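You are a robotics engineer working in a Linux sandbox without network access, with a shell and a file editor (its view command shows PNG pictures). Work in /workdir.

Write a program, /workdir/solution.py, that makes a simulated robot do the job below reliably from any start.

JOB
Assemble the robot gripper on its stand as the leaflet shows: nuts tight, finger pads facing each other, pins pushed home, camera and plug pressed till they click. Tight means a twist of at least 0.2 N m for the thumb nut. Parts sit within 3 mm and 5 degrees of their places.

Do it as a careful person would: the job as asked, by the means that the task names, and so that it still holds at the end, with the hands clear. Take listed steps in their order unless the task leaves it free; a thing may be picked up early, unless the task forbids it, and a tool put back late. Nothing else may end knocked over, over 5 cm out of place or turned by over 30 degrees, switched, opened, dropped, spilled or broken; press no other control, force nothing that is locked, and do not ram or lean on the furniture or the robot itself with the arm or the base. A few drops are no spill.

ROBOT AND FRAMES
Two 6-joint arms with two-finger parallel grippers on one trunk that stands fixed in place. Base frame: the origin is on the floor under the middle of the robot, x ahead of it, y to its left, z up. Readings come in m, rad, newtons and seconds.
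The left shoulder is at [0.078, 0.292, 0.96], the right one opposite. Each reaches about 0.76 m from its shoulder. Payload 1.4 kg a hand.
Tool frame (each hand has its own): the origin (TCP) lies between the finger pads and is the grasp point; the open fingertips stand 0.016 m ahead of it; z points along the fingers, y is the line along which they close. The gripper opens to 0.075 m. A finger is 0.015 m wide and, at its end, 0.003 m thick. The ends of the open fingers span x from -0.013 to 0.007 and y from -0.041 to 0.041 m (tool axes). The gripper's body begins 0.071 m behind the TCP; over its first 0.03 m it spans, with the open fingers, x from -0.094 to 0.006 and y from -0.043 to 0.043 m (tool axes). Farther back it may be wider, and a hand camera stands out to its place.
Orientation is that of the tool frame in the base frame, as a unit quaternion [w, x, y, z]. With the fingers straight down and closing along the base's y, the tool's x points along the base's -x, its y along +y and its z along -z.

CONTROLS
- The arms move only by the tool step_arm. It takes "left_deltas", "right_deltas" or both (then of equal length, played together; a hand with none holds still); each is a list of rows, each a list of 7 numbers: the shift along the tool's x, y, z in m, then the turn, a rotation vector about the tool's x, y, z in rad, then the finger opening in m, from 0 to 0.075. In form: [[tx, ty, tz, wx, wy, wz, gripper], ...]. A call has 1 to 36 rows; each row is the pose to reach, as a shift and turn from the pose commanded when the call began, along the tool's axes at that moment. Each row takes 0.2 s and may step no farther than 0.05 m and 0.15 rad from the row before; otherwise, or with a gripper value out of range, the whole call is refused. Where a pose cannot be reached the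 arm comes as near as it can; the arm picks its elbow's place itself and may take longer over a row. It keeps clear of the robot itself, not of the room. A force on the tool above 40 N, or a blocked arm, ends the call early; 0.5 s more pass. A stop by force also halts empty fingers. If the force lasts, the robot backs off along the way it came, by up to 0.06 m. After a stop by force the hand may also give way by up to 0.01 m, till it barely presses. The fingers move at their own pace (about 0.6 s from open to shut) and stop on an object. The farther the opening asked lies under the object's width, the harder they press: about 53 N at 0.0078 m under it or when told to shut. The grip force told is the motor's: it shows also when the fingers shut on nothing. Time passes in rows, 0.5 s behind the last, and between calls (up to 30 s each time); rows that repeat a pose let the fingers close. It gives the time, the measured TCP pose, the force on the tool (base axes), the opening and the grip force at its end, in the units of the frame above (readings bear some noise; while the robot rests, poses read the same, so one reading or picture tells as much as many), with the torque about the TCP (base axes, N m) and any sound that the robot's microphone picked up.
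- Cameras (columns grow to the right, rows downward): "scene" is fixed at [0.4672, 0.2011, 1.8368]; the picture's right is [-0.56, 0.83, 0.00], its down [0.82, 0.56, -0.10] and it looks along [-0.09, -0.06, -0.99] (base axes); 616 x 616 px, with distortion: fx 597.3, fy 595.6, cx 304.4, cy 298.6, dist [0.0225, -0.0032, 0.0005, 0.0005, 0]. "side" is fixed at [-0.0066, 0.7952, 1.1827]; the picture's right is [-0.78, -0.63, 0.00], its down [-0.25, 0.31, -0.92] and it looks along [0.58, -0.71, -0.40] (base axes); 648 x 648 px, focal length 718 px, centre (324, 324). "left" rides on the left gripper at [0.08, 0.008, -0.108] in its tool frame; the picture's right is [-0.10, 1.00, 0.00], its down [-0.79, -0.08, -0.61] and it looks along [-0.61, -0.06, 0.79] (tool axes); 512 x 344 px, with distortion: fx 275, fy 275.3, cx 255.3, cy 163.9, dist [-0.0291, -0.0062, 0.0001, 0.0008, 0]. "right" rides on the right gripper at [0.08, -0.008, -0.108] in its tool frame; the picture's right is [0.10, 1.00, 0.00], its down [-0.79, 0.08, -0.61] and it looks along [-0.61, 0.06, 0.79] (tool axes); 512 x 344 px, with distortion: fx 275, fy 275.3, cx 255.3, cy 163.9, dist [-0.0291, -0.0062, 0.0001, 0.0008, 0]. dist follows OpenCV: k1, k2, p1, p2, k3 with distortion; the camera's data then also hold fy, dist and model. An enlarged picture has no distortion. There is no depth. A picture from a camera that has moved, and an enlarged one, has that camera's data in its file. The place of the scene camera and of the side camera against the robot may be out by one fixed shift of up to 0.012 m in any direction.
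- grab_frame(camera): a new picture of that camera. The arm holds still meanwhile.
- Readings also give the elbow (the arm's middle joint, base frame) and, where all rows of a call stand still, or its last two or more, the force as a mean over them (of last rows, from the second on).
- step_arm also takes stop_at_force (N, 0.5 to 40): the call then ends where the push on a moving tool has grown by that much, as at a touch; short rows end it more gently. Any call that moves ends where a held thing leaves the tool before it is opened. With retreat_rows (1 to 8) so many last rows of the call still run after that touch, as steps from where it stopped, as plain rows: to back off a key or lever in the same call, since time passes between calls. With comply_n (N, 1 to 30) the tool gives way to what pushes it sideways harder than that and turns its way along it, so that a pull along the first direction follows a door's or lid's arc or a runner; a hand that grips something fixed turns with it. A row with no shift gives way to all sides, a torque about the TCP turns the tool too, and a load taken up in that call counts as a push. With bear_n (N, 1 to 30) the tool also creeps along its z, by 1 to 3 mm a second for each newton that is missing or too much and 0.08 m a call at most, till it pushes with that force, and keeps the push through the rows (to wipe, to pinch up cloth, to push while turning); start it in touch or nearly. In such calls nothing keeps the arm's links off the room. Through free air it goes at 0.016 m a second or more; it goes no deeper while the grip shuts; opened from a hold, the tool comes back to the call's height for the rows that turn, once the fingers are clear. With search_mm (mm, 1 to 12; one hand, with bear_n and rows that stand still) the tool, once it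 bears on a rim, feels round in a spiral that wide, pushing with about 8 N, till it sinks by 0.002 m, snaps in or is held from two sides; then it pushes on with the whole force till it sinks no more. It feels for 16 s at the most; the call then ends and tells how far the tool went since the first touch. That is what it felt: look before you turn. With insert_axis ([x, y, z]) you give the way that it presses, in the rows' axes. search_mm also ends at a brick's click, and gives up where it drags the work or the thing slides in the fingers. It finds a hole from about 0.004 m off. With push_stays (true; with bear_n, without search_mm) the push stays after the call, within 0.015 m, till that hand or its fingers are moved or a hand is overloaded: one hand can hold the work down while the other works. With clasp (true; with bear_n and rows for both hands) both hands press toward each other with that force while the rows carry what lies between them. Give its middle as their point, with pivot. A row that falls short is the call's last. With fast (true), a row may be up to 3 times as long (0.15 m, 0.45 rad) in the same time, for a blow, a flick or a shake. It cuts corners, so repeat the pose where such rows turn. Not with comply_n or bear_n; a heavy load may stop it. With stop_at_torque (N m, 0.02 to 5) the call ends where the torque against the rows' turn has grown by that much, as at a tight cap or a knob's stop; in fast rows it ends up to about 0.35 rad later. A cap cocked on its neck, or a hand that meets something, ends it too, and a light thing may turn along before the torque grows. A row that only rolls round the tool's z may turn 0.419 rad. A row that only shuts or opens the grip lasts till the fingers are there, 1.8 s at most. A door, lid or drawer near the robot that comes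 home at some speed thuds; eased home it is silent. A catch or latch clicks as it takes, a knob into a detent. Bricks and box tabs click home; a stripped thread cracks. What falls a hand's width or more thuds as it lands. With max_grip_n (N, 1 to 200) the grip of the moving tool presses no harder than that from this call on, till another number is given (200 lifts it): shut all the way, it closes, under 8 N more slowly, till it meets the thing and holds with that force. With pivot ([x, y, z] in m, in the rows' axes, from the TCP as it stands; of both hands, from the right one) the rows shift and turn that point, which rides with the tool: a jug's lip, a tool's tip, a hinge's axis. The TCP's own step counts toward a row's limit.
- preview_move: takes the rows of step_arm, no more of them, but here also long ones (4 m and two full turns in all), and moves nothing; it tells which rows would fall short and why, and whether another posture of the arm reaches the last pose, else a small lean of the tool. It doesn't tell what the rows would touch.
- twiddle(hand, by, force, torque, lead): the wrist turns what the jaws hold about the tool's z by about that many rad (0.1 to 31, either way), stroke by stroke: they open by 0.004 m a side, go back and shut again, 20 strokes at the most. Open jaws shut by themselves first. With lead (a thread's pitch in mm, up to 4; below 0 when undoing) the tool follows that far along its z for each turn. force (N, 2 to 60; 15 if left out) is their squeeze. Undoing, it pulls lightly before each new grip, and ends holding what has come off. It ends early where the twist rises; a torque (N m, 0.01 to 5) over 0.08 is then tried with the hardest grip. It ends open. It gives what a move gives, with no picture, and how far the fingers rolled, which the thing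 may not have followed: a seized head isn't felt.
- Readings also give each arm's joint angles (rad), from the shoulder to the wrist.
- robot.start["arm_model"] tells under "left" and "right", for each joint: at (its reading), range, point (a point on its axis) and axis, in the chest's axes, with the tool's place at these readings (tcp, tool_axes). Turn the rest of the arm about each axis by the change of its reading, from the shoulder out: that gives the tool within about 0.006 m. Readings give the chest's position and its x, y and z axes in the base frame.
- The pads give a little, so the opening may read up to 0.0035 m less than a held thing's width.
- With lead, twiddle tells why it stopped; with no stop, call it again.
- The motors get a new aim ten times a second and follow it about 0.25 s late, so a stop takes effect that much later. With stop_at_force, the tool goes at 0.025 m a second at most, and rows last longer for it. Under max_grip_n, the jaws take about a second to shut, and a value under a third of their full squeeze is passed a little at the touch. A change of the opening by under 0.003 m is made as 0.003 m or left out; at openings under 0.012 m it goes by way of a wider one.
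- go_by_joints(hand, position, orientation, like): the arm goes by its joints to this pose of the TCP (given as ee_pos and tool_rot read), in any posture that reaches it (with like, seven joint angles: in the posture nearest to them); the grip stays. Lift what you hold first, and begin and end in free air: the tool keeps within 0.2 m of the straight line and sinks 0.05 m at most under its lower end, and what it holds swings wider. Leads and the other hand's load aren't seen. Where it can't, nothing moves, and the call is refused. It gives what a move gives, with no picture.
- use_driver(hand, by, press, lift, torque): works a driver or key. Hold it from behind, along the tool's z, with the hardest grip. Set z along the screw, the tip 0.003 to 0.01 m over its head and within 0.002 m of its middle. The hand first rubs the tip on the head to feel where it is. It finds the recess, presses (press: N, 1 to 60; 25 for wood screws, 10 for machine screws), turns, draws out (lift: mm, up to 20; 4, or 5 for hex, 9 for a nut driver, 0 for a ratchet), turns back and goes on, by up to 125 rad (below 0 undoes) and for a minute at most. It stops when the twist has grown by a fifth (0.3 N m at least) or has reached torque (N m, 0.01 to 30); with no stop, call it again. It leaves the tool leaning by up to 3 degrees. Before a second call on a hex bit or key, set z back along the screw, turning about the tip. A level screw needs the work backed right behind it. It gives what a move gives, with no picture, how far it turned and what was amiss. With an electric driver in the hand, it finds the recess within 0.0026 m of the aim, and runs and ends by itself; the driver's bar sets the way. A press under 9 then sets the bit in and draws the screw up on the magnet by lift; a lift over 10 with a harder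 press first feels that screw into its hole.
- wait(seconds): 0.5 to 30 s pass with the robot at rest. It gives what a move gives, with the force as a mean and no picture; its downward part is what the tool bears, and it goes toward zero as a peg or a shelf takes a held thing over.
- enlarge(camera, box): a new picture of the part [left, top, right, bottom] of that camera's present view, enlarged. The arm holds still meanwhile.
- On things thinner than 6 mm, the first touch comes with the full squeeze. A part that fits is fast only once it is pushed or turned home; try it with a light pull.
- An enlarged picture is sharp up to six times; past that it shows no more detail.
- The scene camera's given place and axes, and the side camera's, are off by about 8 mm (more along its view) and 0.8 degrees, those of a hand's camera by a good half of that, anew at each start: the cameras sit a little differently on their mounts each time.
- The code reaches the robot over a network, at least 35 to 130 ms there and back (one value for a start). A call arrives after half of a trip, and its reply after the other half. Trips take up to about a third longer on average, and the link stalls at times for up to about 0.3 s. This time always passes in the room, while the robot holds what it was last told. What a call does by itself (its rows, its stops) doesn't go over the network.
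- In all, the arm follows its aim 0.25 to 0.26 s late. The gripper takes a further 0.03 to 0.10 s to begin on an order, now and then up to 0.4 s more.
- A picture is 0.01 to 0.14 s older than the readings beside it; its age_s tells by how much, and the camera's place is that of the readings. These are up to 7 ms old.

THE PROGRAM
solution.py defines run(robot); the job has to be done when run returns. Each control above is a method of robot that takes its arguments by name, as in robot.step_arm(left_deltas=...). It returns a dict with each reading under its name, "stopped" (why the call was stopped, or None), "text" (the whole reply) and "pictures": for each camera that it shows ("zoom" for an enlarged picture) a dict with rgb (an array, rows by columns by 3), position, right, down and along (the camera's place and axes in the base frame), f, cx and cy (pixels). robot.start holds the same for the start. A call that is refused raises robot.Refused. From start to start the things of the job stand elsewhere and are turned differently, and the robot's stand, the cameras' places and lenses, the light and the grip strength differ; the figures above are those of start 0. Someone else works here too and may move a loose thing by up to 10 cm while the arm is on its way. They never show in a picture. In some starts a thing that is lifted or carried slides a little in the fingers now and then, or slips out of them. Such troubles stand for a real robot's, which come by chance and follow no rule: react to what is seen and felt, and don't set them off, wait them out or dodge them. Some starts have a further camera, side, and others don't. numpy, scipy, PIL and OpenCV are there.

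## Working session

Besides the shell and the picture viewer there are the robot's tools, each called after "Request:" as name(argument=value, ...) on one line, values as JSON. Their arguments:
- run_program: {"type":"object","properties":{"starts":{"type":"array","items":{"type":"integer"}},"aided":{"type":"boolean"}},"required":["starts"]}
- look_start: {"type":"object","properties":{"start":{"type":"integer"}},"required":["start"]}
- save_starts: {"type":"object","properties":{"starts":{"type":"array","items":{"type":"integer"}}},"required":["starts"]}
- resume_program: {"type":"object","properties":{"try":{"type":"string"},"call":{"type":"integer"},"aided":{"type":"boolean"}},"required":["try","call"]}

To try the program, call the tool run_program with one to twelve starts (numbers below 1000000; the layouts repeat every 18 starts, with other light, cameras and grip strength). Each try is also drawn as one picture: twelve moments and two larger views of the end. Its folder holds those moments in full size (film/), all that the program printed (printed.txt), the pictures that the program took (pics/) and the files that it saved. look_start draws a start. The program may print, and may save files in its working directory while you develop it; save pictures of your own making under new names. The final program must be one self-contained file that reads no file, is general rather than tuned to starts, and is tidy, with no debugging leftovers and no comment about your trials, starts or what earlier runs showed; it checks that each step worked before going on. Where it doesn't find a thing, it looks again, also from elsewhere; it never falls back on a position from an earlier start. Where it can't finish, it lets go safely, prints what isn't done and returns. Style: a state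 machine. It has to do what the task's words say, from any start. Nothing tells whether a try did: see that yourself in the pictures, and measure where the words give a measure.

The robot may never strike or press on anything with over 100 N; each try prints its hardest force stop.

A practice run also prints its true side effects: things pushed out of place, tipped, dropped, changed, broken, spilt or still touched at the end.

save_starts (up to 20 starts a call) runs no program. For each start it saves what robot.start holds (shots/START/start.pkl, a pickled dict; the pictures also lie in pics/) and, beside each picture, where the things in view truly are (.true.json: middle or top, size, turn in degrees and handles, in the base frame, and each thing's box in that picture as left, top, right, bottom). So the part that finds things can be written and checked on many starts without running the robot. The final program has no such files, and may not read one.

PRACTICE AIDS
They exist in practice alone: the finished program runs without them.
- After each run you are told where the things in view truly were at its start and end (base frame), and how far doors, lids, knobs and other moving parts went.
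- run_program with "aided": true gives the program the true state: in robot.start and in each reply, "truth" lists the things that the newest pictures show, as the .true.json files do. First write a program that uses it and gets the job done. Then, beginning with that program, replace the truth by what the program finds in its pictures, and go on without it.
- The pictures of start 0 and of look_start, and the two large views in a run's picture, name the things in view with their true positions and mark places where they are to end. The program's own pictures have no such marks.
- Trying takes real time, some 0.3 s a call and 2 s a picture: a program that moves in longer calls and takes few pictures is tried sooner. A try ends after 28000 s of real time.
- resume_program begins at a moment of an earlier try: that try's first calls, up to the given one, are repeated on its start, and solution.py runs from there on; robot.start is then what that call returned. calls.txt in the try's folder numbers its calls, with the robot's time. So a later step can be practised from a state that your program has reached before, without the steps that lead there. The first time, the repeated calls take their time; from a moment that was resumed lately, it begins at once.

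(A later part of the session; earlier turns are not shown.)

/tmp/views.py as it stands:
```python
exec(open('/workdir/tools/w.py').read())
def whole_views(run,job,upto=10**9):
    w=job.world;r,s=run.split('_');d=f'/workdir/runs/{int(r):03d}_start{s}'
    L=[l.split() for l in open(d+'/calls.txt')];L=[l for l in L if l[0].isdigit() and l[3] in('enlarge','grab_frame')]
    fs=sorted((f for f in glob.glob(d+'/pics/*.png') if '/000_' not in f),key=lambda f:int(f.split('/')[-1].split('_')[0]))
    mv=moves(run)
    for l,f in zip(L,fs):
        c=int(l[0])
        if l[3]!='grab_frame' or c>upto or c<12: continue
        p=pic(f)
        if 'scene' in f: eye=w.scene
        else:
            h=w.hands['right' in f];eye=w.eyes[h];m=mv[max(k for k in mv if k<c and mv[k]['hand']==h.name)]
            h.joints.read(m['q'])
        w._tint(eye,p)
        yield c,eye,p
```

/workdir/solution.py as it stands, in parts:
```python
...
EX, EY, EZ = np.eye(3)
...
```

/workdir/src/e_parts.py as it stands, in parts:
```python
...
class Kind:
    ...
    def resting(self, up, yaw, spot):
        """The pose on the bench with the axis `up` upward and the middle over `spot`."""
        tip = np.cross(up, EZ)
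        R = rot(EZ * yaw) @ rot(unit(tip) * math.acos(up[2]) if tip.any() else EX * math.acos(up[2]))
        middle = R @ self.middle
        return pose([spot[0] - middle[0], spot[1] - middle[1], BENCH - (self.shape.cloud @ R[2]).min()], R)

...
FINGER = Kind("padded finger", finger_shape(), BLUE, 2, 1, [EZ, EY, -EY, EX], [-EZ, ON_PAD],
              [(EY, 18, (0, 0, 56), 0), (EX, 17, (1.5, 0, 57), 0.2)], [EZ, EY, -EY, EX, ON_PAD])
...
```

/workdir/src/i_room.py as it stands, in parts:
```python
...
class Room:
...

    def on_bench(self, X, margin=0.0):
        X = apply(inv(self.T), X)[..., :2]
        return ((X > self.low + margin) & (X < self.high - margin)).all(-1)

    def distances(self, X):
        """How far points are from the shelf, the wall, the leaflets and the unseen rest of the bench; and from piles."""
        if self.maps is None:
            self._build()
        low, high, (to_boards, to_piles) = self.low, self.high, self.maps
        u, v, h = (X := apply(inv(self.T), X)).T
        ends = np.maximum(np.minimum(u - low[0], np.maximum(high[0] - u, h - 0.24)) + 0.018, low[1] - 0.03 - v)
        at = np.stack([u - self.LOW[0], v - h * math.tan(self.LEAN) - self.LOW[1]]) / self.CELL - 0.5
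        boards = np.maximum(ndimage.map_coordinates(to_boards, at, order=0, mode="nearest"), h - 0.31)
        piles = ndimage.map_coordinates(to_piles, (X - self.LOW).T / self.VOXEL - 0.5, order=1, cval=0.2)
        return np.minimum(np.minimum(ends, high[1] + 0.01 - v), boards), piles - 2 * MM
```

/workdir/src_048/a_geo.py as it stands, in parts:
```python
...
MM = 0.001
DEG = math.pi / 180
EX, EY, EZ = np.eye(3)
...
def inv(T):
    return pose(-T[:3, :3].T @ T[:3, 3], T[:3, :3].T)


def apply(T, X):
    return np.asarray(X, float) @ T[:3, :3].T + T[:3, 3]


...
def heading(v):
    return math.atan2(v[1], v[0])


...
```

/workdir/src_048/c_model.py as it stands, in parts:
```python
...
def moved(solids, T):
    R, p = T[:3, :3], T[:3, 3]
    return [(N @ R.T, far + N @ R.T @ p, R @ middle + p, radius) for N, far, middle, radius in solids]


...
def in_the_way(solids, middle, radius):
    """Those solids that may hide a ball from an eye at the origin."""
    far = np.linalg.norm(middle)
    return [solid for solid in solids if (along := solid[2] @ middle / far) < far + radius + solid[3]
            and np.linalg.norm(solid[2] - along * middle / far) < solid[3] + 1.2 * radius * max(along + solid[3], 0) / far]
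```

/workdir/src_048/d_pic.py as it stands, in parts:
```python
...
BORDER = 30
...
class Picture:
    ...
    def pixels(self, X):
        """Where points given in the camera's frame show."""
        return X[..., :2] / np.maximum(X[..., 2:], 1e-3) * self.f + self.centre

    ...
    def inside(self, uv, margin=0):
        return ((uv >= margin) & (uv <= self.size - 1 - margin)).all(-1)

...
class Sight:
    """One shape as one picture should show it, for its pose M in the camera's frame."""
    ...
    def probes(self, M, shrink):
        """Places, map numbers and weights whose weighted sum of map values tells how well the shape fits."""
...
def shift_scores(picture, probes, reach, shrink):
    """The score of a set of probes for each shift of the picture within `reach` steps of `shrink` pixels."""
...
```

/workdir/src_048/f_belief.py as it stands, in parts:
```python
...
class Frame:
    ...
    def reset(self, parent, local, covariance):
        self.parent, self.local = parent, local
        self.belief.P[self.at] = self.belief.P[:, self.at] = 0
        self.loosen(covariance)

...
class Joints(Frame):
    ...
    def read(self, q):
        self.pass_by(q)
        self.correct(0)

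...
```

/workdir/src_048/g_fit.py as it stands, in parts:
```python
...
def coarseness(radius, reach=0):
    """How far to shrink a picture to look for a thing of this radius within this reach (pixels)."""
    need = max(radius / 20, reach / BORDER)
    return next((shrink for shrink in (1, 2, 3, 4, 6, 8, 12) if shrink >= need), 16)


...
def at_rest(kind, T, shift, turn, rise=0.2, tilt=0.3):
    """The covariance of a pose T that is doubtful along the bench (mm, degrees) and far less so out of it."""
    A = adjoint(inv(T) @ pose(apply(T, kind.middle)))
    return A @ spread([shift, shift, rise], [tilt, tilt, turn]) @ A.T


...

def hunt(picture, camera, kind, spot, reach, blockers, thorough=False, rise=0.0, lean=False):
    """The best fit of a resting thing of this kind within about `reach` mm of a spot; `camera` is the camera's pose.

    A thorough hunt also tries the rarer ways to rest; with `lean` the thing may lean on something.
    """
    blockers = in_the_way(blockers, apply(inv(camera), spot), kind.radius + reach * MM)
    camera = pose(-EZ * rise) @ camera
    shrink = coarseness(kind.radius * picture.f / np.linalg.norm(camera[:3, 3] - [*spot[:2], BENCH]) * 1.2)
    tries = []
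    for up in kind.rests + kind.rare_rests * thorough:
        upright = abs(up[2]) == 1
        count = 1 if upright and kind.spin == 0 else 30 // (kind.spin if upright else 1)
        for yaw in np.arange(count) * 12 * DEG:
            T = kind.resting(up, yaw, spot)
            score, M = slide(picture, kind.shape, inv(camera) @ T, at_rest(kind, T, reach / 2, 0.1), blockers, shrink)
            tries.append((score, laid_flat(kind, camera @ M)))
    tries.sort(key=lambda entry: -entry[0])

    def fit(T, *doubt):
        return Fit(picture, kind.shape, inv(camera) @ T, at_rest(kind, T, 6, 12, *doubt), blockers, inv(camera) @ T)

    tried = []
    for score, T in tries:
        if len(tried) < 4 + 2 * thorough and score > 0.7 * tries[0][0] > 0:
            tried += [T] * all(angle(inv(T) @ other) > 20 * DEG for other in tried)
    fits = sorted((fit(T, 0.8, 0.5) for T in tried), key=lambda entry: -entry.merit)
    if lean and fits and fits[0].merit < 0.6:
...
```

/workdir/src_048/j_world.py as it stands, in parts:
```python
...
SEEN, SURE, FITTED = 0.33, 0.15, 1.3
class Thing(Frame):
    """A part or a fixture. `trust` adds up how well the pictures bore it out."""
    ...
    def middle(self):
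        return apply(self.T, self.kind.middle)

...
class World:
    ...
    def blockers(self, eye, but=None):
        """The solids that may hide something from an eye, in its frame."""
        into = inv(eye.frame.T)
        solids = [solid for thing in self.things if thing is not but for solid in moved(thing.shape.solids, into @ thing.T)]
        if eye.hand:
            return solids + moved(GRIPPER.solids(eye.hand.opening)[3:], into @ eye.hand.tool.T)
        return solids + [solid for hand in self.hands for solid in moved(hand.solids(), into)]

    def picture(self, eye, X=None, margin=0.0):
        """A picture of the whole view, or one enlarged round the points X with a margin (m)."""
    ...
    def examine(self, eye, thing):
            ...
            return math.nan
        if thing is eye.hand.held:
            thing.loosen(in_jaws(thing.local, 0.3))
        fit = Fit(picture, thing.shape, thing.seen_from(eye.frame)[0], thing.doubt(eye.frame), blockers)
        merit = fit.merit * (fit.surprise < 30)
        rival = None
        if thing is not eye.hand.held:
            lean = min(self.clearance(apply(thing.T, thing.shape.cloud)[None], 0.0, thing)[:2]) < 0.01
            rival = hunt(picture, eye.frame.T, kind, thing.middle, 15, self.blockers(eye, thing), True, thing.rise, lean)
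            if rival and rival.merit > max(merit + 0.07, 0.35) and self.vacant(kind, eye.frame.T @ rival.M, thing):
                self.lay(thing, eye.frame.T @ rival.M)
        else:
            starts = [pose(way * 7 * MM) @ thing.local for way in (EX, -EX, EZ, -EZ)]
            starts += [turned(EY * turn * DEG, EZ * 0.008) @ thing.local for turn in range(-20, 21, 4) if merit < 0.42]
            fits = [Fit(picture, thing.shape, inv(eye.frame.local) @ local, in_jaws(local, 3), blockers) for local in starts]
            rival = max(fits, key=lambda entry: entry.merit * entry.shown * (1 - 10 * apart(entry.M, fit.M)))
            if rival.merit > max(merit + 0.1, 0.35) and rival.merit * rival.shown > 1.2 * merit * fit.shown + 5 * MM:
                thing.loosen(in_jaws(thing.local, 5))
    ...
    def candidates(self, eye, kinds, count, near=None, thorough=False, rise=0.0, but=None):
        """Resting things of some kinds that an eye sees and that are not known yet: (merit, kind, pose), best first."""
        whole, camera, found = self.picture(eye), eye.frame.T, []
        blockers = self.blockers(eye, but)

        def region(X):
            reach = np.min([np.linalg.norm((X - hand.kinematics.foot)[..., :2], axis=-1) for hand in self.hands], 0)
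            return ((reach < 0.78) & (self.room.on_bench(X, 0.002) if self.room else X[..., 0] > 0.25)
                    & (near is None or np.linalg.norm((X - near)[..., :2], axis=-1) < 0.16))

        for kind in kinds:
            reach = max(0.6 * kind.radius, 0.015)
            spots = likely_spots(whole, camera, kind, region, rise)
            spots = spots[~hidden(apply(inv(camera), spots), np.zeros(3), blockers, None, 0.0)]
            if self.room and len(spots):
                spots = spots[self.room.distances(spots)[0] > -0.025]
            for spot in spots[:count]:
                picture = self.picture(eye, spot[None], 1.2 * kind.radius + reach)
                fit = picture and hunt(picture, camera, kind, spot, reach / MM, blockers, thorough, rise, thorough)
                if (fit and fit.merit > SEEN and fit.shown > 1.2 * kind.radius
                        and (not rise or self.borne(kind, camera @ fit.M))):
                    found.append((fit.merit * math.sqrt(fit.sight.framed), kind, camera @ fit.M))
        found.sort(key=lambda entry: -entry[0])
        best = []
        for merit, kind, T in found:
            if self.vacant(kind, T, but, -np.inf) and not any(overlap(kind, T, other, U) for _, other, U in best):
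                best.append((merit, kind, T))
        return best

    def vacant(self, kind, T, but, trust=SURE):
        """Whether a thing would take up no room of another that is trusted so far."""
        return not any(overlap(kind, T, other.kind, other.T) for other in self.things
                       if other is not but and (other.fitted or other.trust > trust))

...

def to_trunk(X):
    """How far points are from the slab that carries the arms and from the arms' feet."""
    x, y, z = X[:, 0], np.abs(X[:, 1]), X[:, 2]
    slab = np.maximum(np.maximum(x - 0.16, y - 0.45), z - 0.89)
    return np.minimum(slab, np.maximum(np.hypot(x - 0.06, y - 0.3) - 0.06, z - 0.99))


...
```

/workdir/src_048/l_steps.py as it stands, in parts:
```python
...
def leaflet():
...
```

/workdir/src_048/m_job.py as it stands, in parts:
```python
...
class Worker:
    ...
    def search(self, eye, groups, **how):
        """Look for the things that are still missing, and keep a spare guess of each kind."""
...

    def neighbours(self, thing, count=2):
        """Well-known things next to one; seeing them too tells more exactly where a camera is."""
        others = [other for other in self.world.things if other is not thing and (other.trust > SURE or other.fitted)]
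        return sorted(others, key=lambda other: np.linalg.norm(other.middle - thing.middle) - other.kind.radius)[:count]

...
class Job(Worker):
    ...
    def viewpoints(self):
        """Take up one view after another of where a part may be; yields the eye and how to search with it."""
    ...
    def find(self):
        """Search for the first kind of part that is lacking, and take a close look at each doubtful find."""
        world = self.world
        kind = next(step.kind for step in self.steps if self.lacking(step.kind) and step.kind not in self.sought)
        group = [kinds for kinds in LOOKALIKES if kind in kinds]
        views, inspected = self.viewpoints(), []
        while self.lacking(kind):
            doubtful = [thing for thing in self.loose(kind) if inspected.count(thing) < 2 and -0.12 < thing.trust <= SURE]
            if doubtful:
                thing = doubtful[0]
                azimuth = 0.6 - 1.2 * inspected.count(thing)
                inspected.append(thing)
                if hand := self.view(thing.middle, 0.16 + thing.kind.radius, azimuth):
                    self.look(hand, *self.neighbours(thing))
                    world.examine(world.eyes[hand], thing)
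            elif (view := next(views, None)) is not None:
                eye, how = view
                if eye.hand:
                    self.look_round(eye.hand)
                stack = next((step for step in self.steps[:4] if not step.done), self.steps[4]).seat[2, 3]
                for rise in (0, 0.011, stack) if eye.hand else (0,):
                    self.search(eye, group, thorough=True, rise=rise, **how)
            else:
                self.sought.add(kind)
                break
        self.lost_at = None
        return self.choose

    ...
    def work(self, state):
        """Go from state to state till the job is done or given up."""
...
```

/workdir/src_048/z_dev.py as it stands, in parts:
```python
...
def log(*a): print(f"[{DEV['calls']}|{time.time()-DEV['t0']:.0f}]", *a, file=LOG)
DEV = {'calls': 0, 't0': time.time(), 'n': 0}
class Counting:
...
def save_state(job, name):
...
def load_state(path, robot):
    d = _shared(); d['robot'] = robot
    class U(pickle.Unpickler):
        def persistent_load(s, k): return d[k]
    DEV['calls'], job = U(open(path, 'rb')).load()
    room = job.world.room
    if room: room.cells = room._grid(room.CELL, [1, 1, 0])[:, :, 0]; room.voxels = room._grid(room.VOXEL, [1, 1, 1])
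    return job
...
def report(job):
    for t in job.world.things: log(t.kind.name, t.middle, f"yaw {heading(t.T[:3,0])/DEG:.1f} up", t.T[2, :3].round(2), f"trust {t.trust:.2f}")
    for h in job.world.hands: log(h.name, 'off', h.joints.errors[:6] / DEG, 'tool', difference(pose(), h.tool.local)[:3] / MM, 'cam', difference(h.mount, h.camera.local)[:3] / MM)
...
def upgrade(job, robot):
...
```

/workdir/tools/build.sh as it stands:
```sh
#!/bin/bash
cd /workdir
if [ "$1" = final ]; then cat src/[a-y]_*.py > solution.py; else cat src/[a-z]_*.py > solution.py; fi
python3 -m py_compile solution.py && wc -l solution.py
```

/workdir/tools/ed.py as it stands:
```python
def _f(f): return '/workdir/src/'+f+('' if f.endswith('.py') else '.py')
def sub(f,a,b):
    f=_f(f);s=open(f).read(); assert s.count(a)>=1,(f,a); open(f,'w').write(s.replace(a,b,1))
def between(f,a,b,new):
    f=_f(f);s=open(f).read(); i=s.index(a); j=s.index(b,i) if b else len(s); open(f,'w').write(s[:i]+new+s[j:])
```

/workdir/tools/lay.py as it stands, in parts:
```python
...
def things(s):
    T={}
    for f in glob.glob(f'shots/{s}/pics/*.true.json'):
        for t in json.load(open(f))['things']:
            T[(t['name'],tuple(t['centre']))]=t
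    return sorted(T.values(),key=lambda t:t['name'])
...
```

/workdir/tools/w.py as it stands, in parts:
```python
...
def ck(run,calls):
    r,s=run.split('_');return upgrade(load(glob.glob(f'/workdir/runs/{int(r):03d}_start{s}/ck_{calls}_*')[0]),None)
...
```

```bash
cd /workdir; export OMP_NUM_THREADS=1; cat > /tmp/vote.py <<'E'
def scan(w,eye,picture,kind,step=10,sub=4*MM):
    room=w.room;camera=eye.frame.T;blockers=w.blockers(eye) if eye.hand else [s for t in w.things for s in moved(t.shape.solids,inv(camera)@t.T)]
    grid=apply(room.T,room.cells[::2,::2]);scores=np.full(grid.shape[:2]+(8,),np.nan,np.float32)
    for a in range(0,grid.shape[0],step):
        for b in range(0,grid.shape[1],step):
            tile=grid[a:a+step,b:b+step];spot=tile.mean((0,1));middle=apply(kind.resting(EZ,0,spot),kind.middle)
            C=apply(inv(camera),middle)
            if not room.on_bench(spot,-0.02) or room.distances(middle[None])[0][0]<-0.03 or not picture.inside(picture.pixels(C)) or C[2]>0.6: continue
            shrink=coarseness(kind.radius*picture.f/C[2]*0.6)
            shifts=np.round((picture.pixels(apply(inv(camera),tile-spot+middle))-picture.pixels(C))/shrink).astype(int).clip(-BORDER,BORDER);reach=np.abs(shifts).max()
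            near=in_the_way(blockers,C,0.06)
            for k in range(8):
                M=inv(camera)@kind.resting(EZ,k*45*DEG,spot)
                sight=Sight(picture,kind.shape,M,near,1.5*shrink)
                if len(sight.X)*sight.length>0.15:
                    s=ndimage.maximum_filter(shift_scores(picture,sight.probes(M,shrink),reach,shrink),3)
                    scores[a:a+step,b:b+step,k]=s[shifts[...,1]+reach,shifts[...,0]+reach]
    return grid,scores
E
cat > /tmp/a.py <<'E'
exec(open('/tmp/views.py').read());exec(open('/tmp/vote.py').read())
job=ck('52_181',625);w=job.world;room=w.room
w.things=[t for t in w.things if t.trust>SURE]
X=np.array([0.585,0.037,0.754]);kind=FINGER
def peaks(grid,S):
    S=np.nan_to_num(S,nan=-1);best=S.max(2);ok=room.on_bench(grid)&(room.distances(grid.reshape(-1,3)+EZ*0.03)[0].reshape(best.shape)>0.002)
    best=best*ok;pk=np.argwhere((best==ndimage.maximum_filter(best,7))&(best>0));pk=sorted(pk,key=lambda ab:-best[tuple(ab)])
    out=[]
    for a,b in pk:
        T=kind.resting(EZ,S[a,b].argmax()*45*DEG,grid[a,b])
        if w.vacant(kind,T,None) and all(np.linalg.norm(T[:3,3]-U[:3,3])>0.015 for _,U in out): out.append((best[a,b],T))
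    return out
def tell(keep):
    if not keep: return '-'
    d=np.array([np.linalg.norm((T[:3,3]-X)[:2]) for _,T in keep]);k=d.argmin()
    return f'n {len(keep)} rank {k} off {d[k]*1e3:.0f} score {keep[k][0]:.2f} yaw {heading(keep[k][1][:3,0])/DEG:.0f} top '+' '.join(f'{s:.2f}{T[:2,3].round(2)}' for s,T in keep[:3])
All=[]
for c,eye,p in whole_views('52_181',job,470):
    if not eye.hand: continue
    t0=time.time();grid,S=scan(w,eye,p,kind);All.append(S);dt=time.time()-t0
    A=np.array(All);n=np.isfinite(A).sum(0);tot=np.nansum(A,0)/(n+1)
    print(c,eye.name,f'{dt:.1f}s',tell(peaks(grid,S)),'|| sum',tell(peaks(grid,tot)),flush=True)
pickle.dump((grid,All),open('/tmp/all.pkl','wb'))
E
python3 /tmp/a.py | sed 's/np.float64//g'
```

```text
104 left 1.8s n 161 rank 6 off 2 score 0.90 yaw 0 top 1.24[ 0.6  -0.15] 1.03[ 0.52 -0.01] 1.02[0.62 0.11] || sum n 161 rank 6 off 2 score 0.45 yaw 0 top 0.62[ 0.6  -0.15] 0.52[ 0.52 -0.01] 0.51[0.62 0.11]
127 left 0.9s n 78 rank 10 off 4 score 0.73 yaw 0 top 0.89[ 0.44 -0.  ] 0.87[0.44 0.05] 0.80[0.62 0.06] || sum n 168 rank 2 off 2 score 0.54 yaw 0 top 0.61[ 0.6  -0.15] 0.55[0.62 0.11] 0.54[0.59 0.03]
150 left 1.2s n 76 rank 9 off 2 score 0.88 yaw 0 top 1.07[0.49 0.36] 1.05[0.74 0.24] 1.04[0.67 0.36] || sum n 173 rank 1 off 2 score 0.63 yaw 0 top 0.63[0.62 0.11] 0.63[0.59 0.03] 0.61[ 0.6  -0.15]
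175 right 1.8s n 147 rank 24 off 4 score 0.80 yaw 0 top 1.43[0.6  0.08] 1.21[ 0.61 -0.19] 1.14[0.62 0.08] || sum n 161 rank 0 off 2 score 0.65 yaw 0 top 0.65[0.59 0.03] 0.63[0.62 0.11] 0.63[0.68 0.22]
192 right 1.1s n 79 rank 17 off 2 score 0.74 yaw 0 top 1.17[0.68 0.22] 1.05[0.61 0.12] 1.03[0.68 0.24] || sum n 172 rank 2 off 2 score 0.67 yaw 0 top 0.69[0.68 0.22] 0.68[0.62 0.11] 0.67[0.59 0.03]
203 right 1.4s n 132 rank 91 off 4 score 0.56 yaw 0 top 1.15[ 0.48 -0.43] 1.13[ 0.45 -0.39] 1.09[ 0.7  -0.24] || sum n 214 rank 2 off 2 score 0.65 yaw 0 top 0.69[0.68 0.22] 0.68[0.62 0.11] 0.65[0.59 0.03]
241 right 1.4s n 86 rank 19 off 1 score 0.88 yaw 45 top 1.24[0.73 0.33] 1.22[0.69 0.29] 1.21[0.49 0.12] || sum n 219 rank 2 off 2 score 0.67 yaw 0 top 0.68[0.62 0.2 ] 0.68[0.62 0.11] 0.67[0.59 0.03]
247 right 1.3s n 97 rank 7 off 4 score 0.94 yaw 0 top 1.64[ 0.62 -0.02] 1.50[0.69 0.23] 1.46[0.72 0.24] || sum n 211 rank 0 off 2 score 0.70 yaw 0 top 0.70[0.59 0.03] 0.69[0.71 0.24] 0.69[0.62 0.11]
263 right 1.4s n 121 rank 49 off 8 score 0.67 yaw -45 top 1.64[ 0.68 -0.23] 1.64[ 0.65 -0.23] 1.39[ 0.7  -0.24] || sum n 214 rank 1 off 2 score 0.70 yaw 0 top 0.77[ 0.66 -0.23] 0.70[0.59 0.03] 0.69[0.62 0.11]
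280 left 1.2s n 87 rank 5 off 4 score 0.92 yaw 0 top 1.50[0.57 0.35] 1.35[0.61 0.13] 0.96[0.56 0.05] || sum n 223 rank 1 off 2 score 0.72 yaw 0 top 0.77[ 0.66 -0.23] 0.72[0.59 0.03] 0.69[0.62 0.11]
308 left 0.7s n 43 rank 12 off 45 score 0.64 yaw -45 top 1.26[0.74 0.25] 1.10[0.71 0.24] 0.97[0.67 0.36] || sum n 221 rank 1 off 2 score 0.72 yaw 0 top 0.77[ 0.66 -0.23] 0.72[0.59 0.03] 0.71[0.67 0.36]
313 left 1.3s n 98 rank 15 off 32 score 0.74 yaw 0 top 1.77[ 0.61 -0.02] 1.10[0.58 0.36] 1.05[ 0.5  -0.39] || sum n 209 rank 1 off 2 score 0.72 yaw 0 top 0.77[ 0.66 -0.23] 0.72[0.59 0.03] 0.69[0.67 0.36]
319 right 1.6s n 127 rank 23 off 2 score 0.81 yaw 90 top 1.28[ 0.6  -0.16] 1.18[ 0.62 -0.49] 1.02[ 0.63 -0.42] || sum n 233 rank 0 off 2 score 0.73 yaw 0 top 0.73[0.59 0.03] 0.69[0.67 0.36] 0.69[0.62 0.11]
337 right 1.2s n 120 rank 18 off 38 score 0.78 yaw 45 top 1.20[ 0.35 -0.64] 1.08[ 0.56 -0.38] 1.01[ 0.52 -0.4 ] || sum n 243 rank 0 off 2 score 0.73 yaw 0 top 0.73[0.59 0.03] 0.69[0.67 0.36] 0.69[0.62 0.11]
361 right 1.5s n 98 rank 12 off 1 score 0.97 yaw 45 top 1.22[ 0.56 -0.1 ] 1.21[ 0.53 -0.11] 1.20[0.57 0.18] || sum n 248 rank 0 off 2 score 0.75 yaw 0 top 0.75[0.59 0.03] 0.69[0.67 0.36] 0.69[0.62 0.11]
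366 right 1.3s n 76 rank 19 off 2 score 0.87 yaw 0 top 1.37[0.59 0.09] 1.19[0.34 0.36] 1.06[0.32 0.37] || sum n 240 rank 0 off 2 score 0.74 yaw 0 top 0.74[0.59 0.03] 0.70[0.67 0.36] 0.69[0.62 0.11]
385 right 1.5s n 100 rank 8 off 2 score 0.94 yaw 90 top 1.41[0.53 0.17] 1.39[0.54 0.2 ] 1.20[0.36 0.28] || sum n 253 rank 0 off 2 score 0.75 yaw 0 top 0.75[0.59 0.03] 0.75[0.34 0.37] 0.70[0.67 0.36]
400 right 1.4s n 79 rank 13 off 21 score 0.85 yaw 135 top 1.27[0.61 0.12] 1.26[0.58 0.08] 1.26[0.59 0.07] || sum n 244 rank 0 off 2 score 0.76 yaw 0 top 0.76[0.59 0.03] 0.75[0.34 0.37] 0.71[0.62 0.11]
405 right 0.8s n 57 rank 49 off 63 score 0.33 yaw 0 top 1.05[0.35 0.37] 1.04[0.34 0.2 ] 0.99[0.42 0.15] || sum n 245 rank 1 off 2 score 0.76 yaw 0 top 0.78[0.34 0.37] 0.76[0.59 0.03] 0.70[0.62 0.11]
418 left 0.9s n 53 rank 16 off 66 score 0.76 yaw 0 top 1.34[0.52 0.26] 1.16[0.65 0.33] 1.04[0.66 0.36] || sum n 246 rank 1 off 2 score 0.76 yaw 0 top 0.78[0.34 0.37] 0.76[0.59 0.03] 0.72[0.67 0.36]
424 right 1.2s n 107 rank 49 off 102 score 0.60 yaw 135 top 1.18[ 0.62 -0.31] 1.01[ 0.29 -0.18] 0.97[ 0.46 -0.51] || sum n 245 rank 1 off 2 score 0.76 yaw 0 top 0.78[0.34 0.37] 0.76[0.59 0.03] 0.72[0.67 0.36]
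444 right 1.1s n 58 rank 34 off 93 score 0.59 yaw 0 top 1.46[ 0.55 -0.09] 1.19[ 0.62 -0.08] 0.88[0.43 0.12] || sum n 239 rank 1 off 2 score 0.76 yaw 0 top 0.78[0.34 0.37] 0.76[0.59 0.03] 0.72[0.67 0.36]
448 right 1.4s n 115 rank 74 off 198 score 0.57 yaw 0 top 1.26[ 0.53 -0.16] 1.26[ 0.71 -0.43] 1.22[ 0.49 -0.24] || sum n 236 rank 1 off 2 score 0.76 yaw 0 top 0.78[0.34 0.37] 0.76[0.59 0.03] 0.72[0.67 0.36]
464 right 1.4s n 85 rank 5 off 20 score 1.03 yaw 45 top 1.10[0.62 0.1 ] 1.10[0.61 0.12] 1.07[0.59 0.08] || sum n 229 rank 1 off 2 score 0.76 yaw 0 top 0.78[0.34 0.37] 0.76[0.59 0.03] 0.72[0.62 0.11]
```

```bash
cd /workdir; export OMP_NUM_THREADS=1; cp -r src src_051; python3 - <<'E'
exec(open('/workdir/tools/ed.py').read())
sub('g_fit','def hunt(picture, camera, kind, spot, reach, blockers, thorough=False, rise=0.0, lean=False):','def hunt(picture, camera, kind, spot, reach, blockers, room, thorough=False, rise=0.0, lean=False):')
sub('g_fit',"""    tries.sort(key=lambda entry: -entry[0])

    def fit(T, *doubt):""","""    tries = [(score, T) for score, T in tries if not (room and room.in_leaflet(apply(T, kind.shape.cloud[::5])))]
    tries.sort(key=lambda entry: -entry[0])

    def fit(T, *doubt):""")
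sub('j_world',"""            rival = hunt(picture, eye.frame.T, kind, thing.middle, 15, self.blockers(eye, thing), True, thing.rise, lean)
""","""            rival = hunt(picture, eye.frame.T, kind, thing.middle, 15, self.blockers(eye, thing), self.room, True,
                         thing.rise, lean)
""")
sub('j_world',"""                fit = picture and hunt(picture, camera, kind, spot, reach / MM, blockers, thorough, rise, thorough)
""","""                fit = picture and hunt(picture, camera, kind, spot, reach / MM, blockers, self.room, thorough, rise,
                                       thorough)
""")
sub('i_room',"""    def on_bench(self""","""    def in_leaflet(self, X):
        \"\"\"Whether much of a thing with these points would lie inside the leaflet.\"\"\"
        return ndimage.map_coordinates(self.leaflet, self._foot(apply(inv(self.T), X)), order=0).mean() > 0.3

    def _foot(self, X):
        \"\"\"For points in the room's frame: the cells where leaning boards through them would stand.\"\"\"
        return (X[:, :2] - X[:, 2:] * [0, math.tan(self.LEAN)] - self.LOW[:2]).T / self.CELL - 0.5

    def on_bench(self""")
sub('i_room',"""        at = np.stack([u - self.LOW[0], v - h * math.tan(self.LEAN) - self.LOW[1]]) / self.CELL - 0.5
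        boards = np.maximum(ndimage.map_coordinates(to_boards, at, order=0, mode="nearest"), h - 0.31)
""","""        boards = np.maximum(ndimage.map_coordinates(to_boards, self._foot(X), order=0, mode="nearest"), h - 0.31)
""")
sub('j_world',"""def to_trunk(X):""","""class Votes:
    \"\"\"Where a shiny part stands upright. It mirrors the bench and may hardly show in a picture, so views are added up.\"\"\"

    TILE, TURNS = 10, 12

    def __init__(self, world, kind):
        self.world, self.kind, self.spots = world, kind, apply(world.room.T, world.room.cells[::2, ::2])
        self.total, self.count = np.zeros((2, *self.spots.shape[:2], self.TURNS))
        middles = self.spots.reshape(-1, 3) + EZ * kind.size[2] / 2
        self.open = (world.room.on_bench(middles) & (world.room.distances(middles)[0] > 0)).reshape(self.spots.shape[:2])

    def _standing(self, turn, spot):
        return self.kind.resting(EZ, 2 * math.pi * turn / self.TURNS, spot)

    def add(self, eye):
        \"\"\"Score each spot and turn in an eye's view, tile by tile.\"\"\"
        kind, picture, into = self.kind, self.world.picture(eye), inv(eye.frame.T)
        blockers = self.world.blockers(eye)
        for a, b in np.ndindex(*np.array(self.open.shape) // self.TILE):
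            tile = np.s_[a * self.TILE:(a + 1) * self.TILE, b * self.TILE:(b + 1) * self.TILE]
            middles = apply(into, self.spots[tile] + EZ * kind.size[2] / 2)
            middle = middles.mean((0, 1))
            if not (self.open[tile].any() and picture.inside(picture.pixels(middle)) and 0.1 < middle[2] < 0.6):
                continue
            shrink, near = coarseness(0.6 * kind.radius * picture.f / middle[2]), in_the_way(blockers, middle, 0.06)
            shifts = np.round((picture.pixels(middles) - picture.pixels(middle)) / shrink).astype(int).clip(-BORDER, BORDER)
            reach = np.abs(shifts).max()
            for turn in range(self.TURNS):
                M = into @ self._standing(turn, self.spots[tile].mean((0, 1)))
                sight = Sight(picture, kind.shape, M, near, 1.5 * shrink)
                if len(sight.X) * sight.length > 4 * kind.radius:
                    scores = ndimage.maximum_filter(shift_scores(picture, sight.probes(M, shrink), reach, shrink), 3)
                    self.total[(*tile, turn)] += scores[shifts[..., 1] + reach, shifts[..., 0] + reach]
                    self.count[(*tile, turn)] += 1

    def best(self):
        \"\"\"The likeliest free pose that has not been named before; None if none is likely.\"\"\"
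        scores = self.total / (self.count + 1) * (self.count > 2)
        while (scores := scores * self.open[..., None]).max() > 0.55:
            a, b, turn = np.unravel_index(scores.argmax(), scores.shape)
            self.open &= np.linalg.norm(self.spots - self.spots[a, b], axis=-1) > 0.015
            if self.world.vacant(self.kind, T := self._standing(turn, self.spots[a, b]), None):
                return T
        return None


def to_trunk(X):""")
sub('m_job',"views, inspected = self.viewpoints(), []","views, inspected, votes = self.viewpoints(), [], Votes(world, kind)")
sub('m_job',"""                    self.search(eye, group, thorough=True, rise=rise, **how)
""","""                    self.search(eye, group, thorough=True, rise=rise, **how)
                if eye.hand and kind is FINGER:
                    self.vote(eye, votes)
""")
sub('m_job',"""    def neighbours(self""","""    def vote(self, eye, votes):
        \"\"\"Add a view to the votes, and take note of their best guess.\"\"\"
        votes.add(eye)
        if (T := votes.best()) is not None:
            log('vote', T[:3, 3], heading(T[:3, 0]) / DEG)
            thing = Thing(self.world.belief, votes.kind, T)
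            thing.reset(None, T, at_rest(votes.kind, T, 3, 12))
            thing.trust = 0.1
            self.world.things.append(thing)

    def neighbours(self""")
E
grep -n "hunt(" src/*.py; cat > exp.py <<'E'
job=upgrade(load_state('/workdir/runs/052_start181/ck_216_choose.pkl',robot),robot); job.world.room.maps=None
DEV['until']=lambda j,s: j.steps[1].done or s.__name__=='take' or DEV['calls']>216+350
job.work(job.choose)
save_state(job,'end');report(job)
E
tools/build.sh
```

```text
src/g_fit.py:120:def hunt(picture, camera, kind, spot, reach, blockers, room, thorough=False, rise=0.0, lean=False):
src/j_world.py:190:            rival = hunt(picture, eye.frame.T, kind, thing.middle, 15, self.blockers(eye, thing), self.room, True,
src/j_world.py:252:                fit = picture and hunt(picture, camera, kind, spot, reach / MM, blockers, self.room, thorough, rise,
3050 solution.py
```

Request:
resume_program(try="runs/052_start181", call=216)

```text
start 181: the program ran to its end; ended at 240 s after 181 calls; force stops 0; side effects: none; picture: runs/053_start181/film.png
truly, at the start (base frame, m): spacer plate middle [0.349, 0.205, 0.726], turned -87.0 degrees; camera bracket middle [0.384, -0.134, 0.725], turned -98.0 degrees; gripper body middle [0.456, 0.187, 0.753], turned -95.0 degrees; padded finger middle [0.585, 0.045, 0.754], turned 5.0 degrees; lock pin middle [0.487, -0.128, 0.727], turned -64.0 degrees; padded finger middle [0.359, 0.312, 0.754], turned -7.0 degrees; lock pin middle [0.504, -0.192, 0.727], turned -84.0 degrees; thumb nut middle [0.571, -0.007, 0.733], turned 68.0 degrees; thumb nut middle [0.354, -0.297, 0.733], turned 174.0 degrees; wrist camera middle [0.536, 0.078, 0.738], turned -70.0 degrees; link plug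 middle [0.575, -0.324, 0.727], turned 130.0 degrees; shock cradle middle [0.39, -0.355, 0.74], turned -90.0 degrees; pop shield middle [0.5, -0.409, 0.812], turned -90.0 degrees; battery middle [0.5, -0.343, 0.749], turned -90.0 degrees; stem middle [0.38, -0.435, 0.744], turned -90.0 degrees; leaflet middle [0.669, 0.01, 0.867], turned -90.0 degrees
truly, at the end (base frame, m): spacer plate middle [0.349, 0.205, 0.726], turned -87.0 degrees; camera bracket middle [0.384, -0.134, 0.725], turned -98.0 degrees; gripper body middle [0.456, 0.187, 0.753], turned -95.0 degrees; padded finger middle [0.585, 0.045, 0.754], turned 5.0 degrees; lock pin middle [0.487, -0.128, 0.727], turned -64.0 degrees; padded finger middle [0.359, 0.312, 0.754], turned -7.0 degrees; lock pin middle [0.504, -0.192, 0.727], turned -84.0 degrees; thumb nut middle [0.571, -0.007, 0.733], turned 68.0 degrees; thumb nut middle [0.354, -0.297, 0.733], turned 174.0 degrees; wrist camera middle [0.536, 0.078, 0.738], turned -70.0 degrees; link plug middle [0.575, -0.324, 0.727], turned 130.0 degrees; leaflet middle [0.669, 0.01, 0.867], turned -90.0 degrees; stem middle [0.38, -0.435, 0.744], turned -90.0 degrees; shock cradle middle [0.39, -0.355, 0.74], turned -90.0 degrees; pop shield middle [0.5, -0.409, 0.812], turned -90.0 degrees; battery middle [0.5, -0.343, 0.749], turned -90.0 degrees
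Not done: the spacer plate is not fitted.
Not done: the camera bracket is not fitted.
Not done: the gripper body is not fitted.
Not done: the thumb nut is not fitted.
Not done: the thumb nut is not fitted.
Not done: the padded finger is not fitted.
Not done: the padded finger is not fitted.
Not done: the lock pin is not fitted.
Not done: the lock pin is not fitted.
Not done: the wrist camera is not fitted.
Not done: the link plug is not fitted.
```

```bash
cd /workdir; grep -v "  mv " runs/053_start181/log.txt | grep -v route | grep -v "fit#.*\(stand\|plate\|tray\|body\|bracket\|pin\|nut\|holder\|plug\|camera\)" | cut -c1-170 | tail -90
```

```text
[216|43] STATE choose
[224|48]   fit#8 scene finger11 sup 0.53 like 0.82 shown 302 sur 0 z5.9 d [-0.  -0.   0.1 -0.   0.  -0.1] sd 0.8 0.5
[229|52] cand scene 
[229|52] STATE find
[238|66] cand scene finger 0.35 [ 0.337 -0.112] | finger 0.34 [ 0.399 -0.078]
[239|67]   fit#10 scene finger13 sup 0.47 like 0.75 shown 66 sur 2 z5.9 d [-9.7 14.6 -3.9  1.9 -0.8  0.4] sd 22.2 8.7
[245|72] examine padded finger 0.07 sur 1 0.34 [  59.5  -10.2   28.4  -13.6 -105.5   14.2]
[245|72]   fit#13 right finger13 sup 0.15 like 0.28 shown 213 sur 1 z1.9 d [ 0.6 -0.1 -5.  -0.2 -0.7 -0.3] sd 7.4 4.6
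[258|84] cand right 
[258|88] cand right 
[260|96] cand right 
[275|109] cand right 
[275|112] cand right finger 0.36 [ 0.375 -0.198]
[275|112]   fit#33 right finger13 sup 0.52 like 1.00 shown 143 sur 0 z2.6 d [ 0.1 -0.1 -0.9  0.3  1.2  0.7] sd 22.2 8.7
[279|119] examine padded finger 0.09 sur 6 0.13 [ 8.  -3.2 -4.4 -7.3 -0.6 -1. ]
[280|120]   fit#35 right finger13 sup 0.12 like 0.74 shown 270 sur 6 z2.1 d [-8.3  2.5  6.2  0.2  0.   0.4] sd 6.1 4.2
[290|129]   fit#41 left finger11 sup 0.74 like 0.77 shown 174 sur 0 z5.7 d [ 0.1 -0.1 -0.   0.  -0.   0. ] sd 0.5 0.4
[298|138] cand left 
[299|143] cand left 
[303|151] cand left finger 0.38 [0.479 0.247]
[303|151]   fit#43 left finger14 sup 0.41 like 0.78 shown 305 sur 0 z2.1 d [-2.   1.1  0.3 -0.2 -0.3 -2.9] sd 22.2 8.7
[303|152] vote [ 0.714 -0.238  0.72 ] -90.00000000000001
[308|159] examine padded finger 0.05 sur 0 0.11 [  36.3   18.5    4.8  118.3    2.3 -133.4]
[308|159]   fit#44 right finger15 sup 0.07 like 0.39 shown 306 sur 0 z3.8 d [-0.4  0.6  0.3  0.  -0.  -0.7] sd 5.7 12.0
[314|167] examine padded finger 0.04 sur 1 0.42 [  -2.3   19.9  103.3  143.4 -108.6    0.5]
[315|168]   fit#47 left finger14 sup 0.45 like 0.79 shown 331 sur 1 z1.7 d [-2.7  1.7  1.3  2.7  4.1 -0.3] sd 22.2 8.7
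[319|172] examine padded finger 0.12 sur 1 0.28 [-24.6  10.4  62.3 164.1  -5.2  29.1]
[319|172]   fit#50 left finger14 sup 0.14 like 0.76 shown 331 sur 1 z2.5 d [ 0.4 -0.5 -0.2 -0.6 -0.6 -0. ] sd 2.0 2.2
[333|181]   fit#61 right finger13 sup 0.06 like 0.73 shown 286 sur 12 z3.5 d [-12.8   3.6   9.7  -0.3  -1.3   0.9] sd 6.1 4.2
[334|181]   fit#62 right finger15 sup 0.07 like 0.45 shown 308 sur 0 z5.9 d [ 0.2 -2.  -0.  -0.  -0.  -2.2] sd 4.3 12.0
[338|188] cand right finger 0.25 [ 0.341 -0.178]
[339|189]   fit#63 right finger13 sup 0.36 like 0.37 shown 212 sur 0 z3.5 d [ 0.1 -0.1  0.2 -0.1  0.1 -0. ] sd 21.4 5.1
[339|193] cand right 
[341|199] cand right 
[341|201] vote [ 0.641 -0.222  0.72 ] 0.0
[344|206] examine padded finger 0.13 sur 12 0.24 [  -0.1    1.9   69.6 -179.6   -2.9   -0.1]
[344|206]   fit#64 right finger14 sup 0.18 like 0.56 shown 322 sur 12 z3.3 d [-9.2  4.7 -1.3  0.1  0.2 -0.3] sd 4.6 12.0
[354|213]   fit#72 right finger13 sup 0.12 like 0.23 shown 264 sur 10 z2.8 d [  5.3 -14.4  44.7  -2.3   0.    0.3] sd 21.4 5.1
[355|213]   fit#73 right finger14 sup 0.07 like 0.58 shown 343 sur 7 z5.8 d [-6.2  4.7 -0.  -0.  -0.  -0.6] sd 4.3 12.0
[357|219] cand right 
[358|224] cand right 
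[361|230] cand right 
[361|232] vote [0.581 0.035 0.72 ] 0.0
[366|238] examine padded finger 0.41 sur 1 0.46 [ 0.1  0.1 -0.   0.3 -0.5  0. ]
[366|238]   fit#76 right finger13 sup 0.54 like 0.60 shown 341 sur 1 z3.3 d [ 1.7  0.5 -0.   0.2 -0.1  4.1] sd 3.3 11.9
[373|247] examine padded finger 0.51 sur 1 0.54 [-0.3  0.1  0.4 -0.3 -0.3 -0.9]
[373|247]   fit#79 left finger13 sup 0.56 like 0.85 shown 323 sur 1 z2.8 d [ 0.   0.  -0.1 -0.2  0.  -0.1] sd 0.6 0.9
[373|247] STATE choose
[381|253]   fit#88 scene finger11 sup 0.52 like 0.82 shown 302 sur 0 z5.9 d [-0.   0.   0.  -0.   0.  -0.1] sd 0.7 0.4
[381|253] STATE find
[385|256]   fit#90 left finger13 sup 0.61 like 0.80 shown 217 sur 0 z4.6 d [ 0.1 -0.   0.2  0.  -0.   0.1] sd 0.6 0.7
[386|257] examine wrist camera 0.51 sur 0 0.65 [ -0.2  -1.9  24.4   0.2 178.5  22.5]
[387|258] STATE choose
[391|261] cand scene 
[397|265]   fit#101 scene finger11 sup 0.54 like 0.82 shown 302 sur 0 z5.9 d [-0. -0.  0. -0.  0. -0.] sd 0.6 0.4
[397|278] PLAN thumb nut right 6.7 False take [ 0.429  0.476 -0.767] leave [ 0.624  0.155 -0.766] [ 0.366 -0.007  0.72 ]
[397|278] STATE take
[397|278] stand [0.485 0.002 0.762] yaw -90.8 up [-0.  0.  1.] trust 1.30
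[397|278] camera bracket [ 0.382 -0.141  0.725] yaw -99.2 up [-0. -0.  1.] trust 3.63
[397|278] gripper body [0.459 0.18  0.753] yaw 83.8 up [ 0. -0.  1.] trust 1.82
[397|278] spacer plate [0.351 0.199 0.726] yaw 92.4 up [ 0.01 -0.01  1.  ] trust 2.23
[397|278] tray [0.536 0.202 0.726] yaw -90.9 up [0.   0.01 1.  ] trust 1.35
[397|278] lock pin [ 0.486 -0.136  0.727] yaw -64.7 up [-0.    1.    0.01] trust 2.67
[397|278] lock pin [ 0.502 -0.201  0.727] yaw -85.3 up [-0.01  1.    0.01] trust 2.93
[397|278] thumb nut [ 0.349 -0.305  0.733] yaw -0.7 up [-0. -0.  1.] trust 2.13
[397|278] thumb nut [ 0.571 -0.016  0.733] yaw -11.0 up [-0.  0.  1.] trust 3.76
[397|278] holder [ 0.507 -0.244  0.726] yaw 89.3 up [0.01 0.   1.  ] trust 0.35
[397|278] link plug [ 0.571 -0.334  0.727] yaw -140.2 up [ 0.  1. -0.] trust 1.15
[397|278] padded finger [0.362 0.307 0.754] yaw -7.3 up [0. 0. 1.] trust 0.40
[397|278] wrist camera [0.539 0.07  0.737] yaw -71.1 up [0.01 0.97 0.26] trust 0.43
[397|278] padded finger [0.585 0.036 0.754] yaw 4.7 up [0. 0. 1.] trust 0.30
[397|278] left off [ 0.072  0.91  -0.261 -2.971 -0.75   0.292] tool [-0.292 -0.002  0.999] cam [ 1.798  0.503 -7.129]
[397|278] right off [-0.026  0.668 -0.295  1.481  2.061  3.1  ] tool [-0.461 -0.371  1.307] cam [-1.094 -0.229  0.313]
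```

```bash
cd /workdir; export OMP_NUM_THREADS=1; python3 - <<'E'
exec(open('/workdir/tools/ed.py').read())
sub('i_room',"""        \"\"\"Whether much of a thing with these points would lie inside the leaflet.\"\"\"
        return ndimage.map_coordinates(self.leaflet, self._foot(apply(inv(self.T), X)), order=0).mean() > 0.3
""","""        \"\"\"Whether much of a thing with these points would lie well inside the leaflet.\"\"\"
        at = self._foot(apply(inv(self.T), X) - EY * 8 * MM)
        return ndimage.map_coordinates(self.leaflet, at, order=0).mean() > 0.3
""")
sub('j_world',"""            shifts = np.round((picture.pixels(middles) - picture.pixels(middle)) / shrink).astype(int).clip(-BORDER, BORDER)
            reach""","""            shifts = (picture.pixels(middles) - picture.pixels(middle)) / shrink
            shifts = np.round(shifts).astype(int).clip(-BORDER, BORDER)
            reach""")
E
sed -i 's/self\.open\b/self.untried/g' src/j_world.py; grep -n "untried" src/j_world.py; python3 - <<'E'
exec(open('/workdir/tools/ed.py').read())
sub('j_world',"""        self.untried = (world.room.on_bench(middles) & (world.room.distances(middles)[0] > 0)).reshape(self.spots.shape[:2])
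""","""        free = world.room.on_bench(middles) & (world.room.distances(middles)[0] > 0)
        self.untried = free.reshape(self.spots.shape[:2])
""")
E
tools/build.sh; cat > /tmp/a.py <<'E'
exec(open('/tmp/views.py').read())
job=ck('52_181',216);w=job.world
v=Votes(w,FINGER)
for c,eye,p in whole_views('52_181',job,216):
    if eye.hand:
        w.picture=lambda eye,p=p:p
        v.add(eye);T=v.best();print(c,None if T is None else T[:3,3])
print(w.room.in_leaflet(apply(FINGER.resting(EY,-8*DEG,(0.614,0.055)),FINGER.shape.cloud[::5])),w.room.in_leaflet(apply(FINGER.resting(EZ,0,(0.585,0.036)),FINGER.shape.cloud[::5])))
print(w.room.distances(np.array([[0.585,0.045,0.754]])))
E
python3 /tmp/a.py; python3 tools/final.py; awk 'length>125' solution.py; cp solution.py solution_054.py
```

```text
316:        self.untried = (world.room.on_bench(middles) & (world.room.distances(middles)[0] > 0)).reshape(self.spots.shape[:2])
325:        for a, b in np.ndindex(*np.array(self.untried.shape) // self.TILE):
329:            if not (self.untried[tile].any() and picture.inside(picture.pixels(middle)) and 0.1 < middle[2] < 0.6):
346:        while (scores := scores * self.untried[..., None]).max() > 0.55:
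348:            self.untried &= np.linalg.norm(self.spots - self.spots[a, b], axis=-1) > 0.015
3053 solution.py
104 None
127 None
150 [0.585 0.035 0.72 ]
175 [0.677 0.216 0.72 ]
192 [0.619 0.114 0.72 ]
203 [0.62  0.199 0.72 ]
False False
(array([0.038]), array([0.02]))
used once: ['run']
dev words: []
2936 lines; longest 127 over 125: 1
            begins = [Fit(fit.picture, outline, nudge(M, k * depth), S - 0.9 * np.outer(depth, depth)).M for k in range(-3, 4)]
```

```bash
cd /workdir; ls; wc -l solution.py; cmp solution.py solution_054.py && echo same; grep -n "exp.py\|open(" solution.py | head; python3 -c "import ast;ast.parse(open('solution.py').read())"
```

```text
__pycache__
data
exp.py
mon.txt
pics
runs
shots
solution.py
solution_044.py
solution_051.py
solution_054.py
src
src_038
src_039
src_040
src_041
src_043
src_047
src_048
src_051
start0
tools
v
2936 solution.py
same
```

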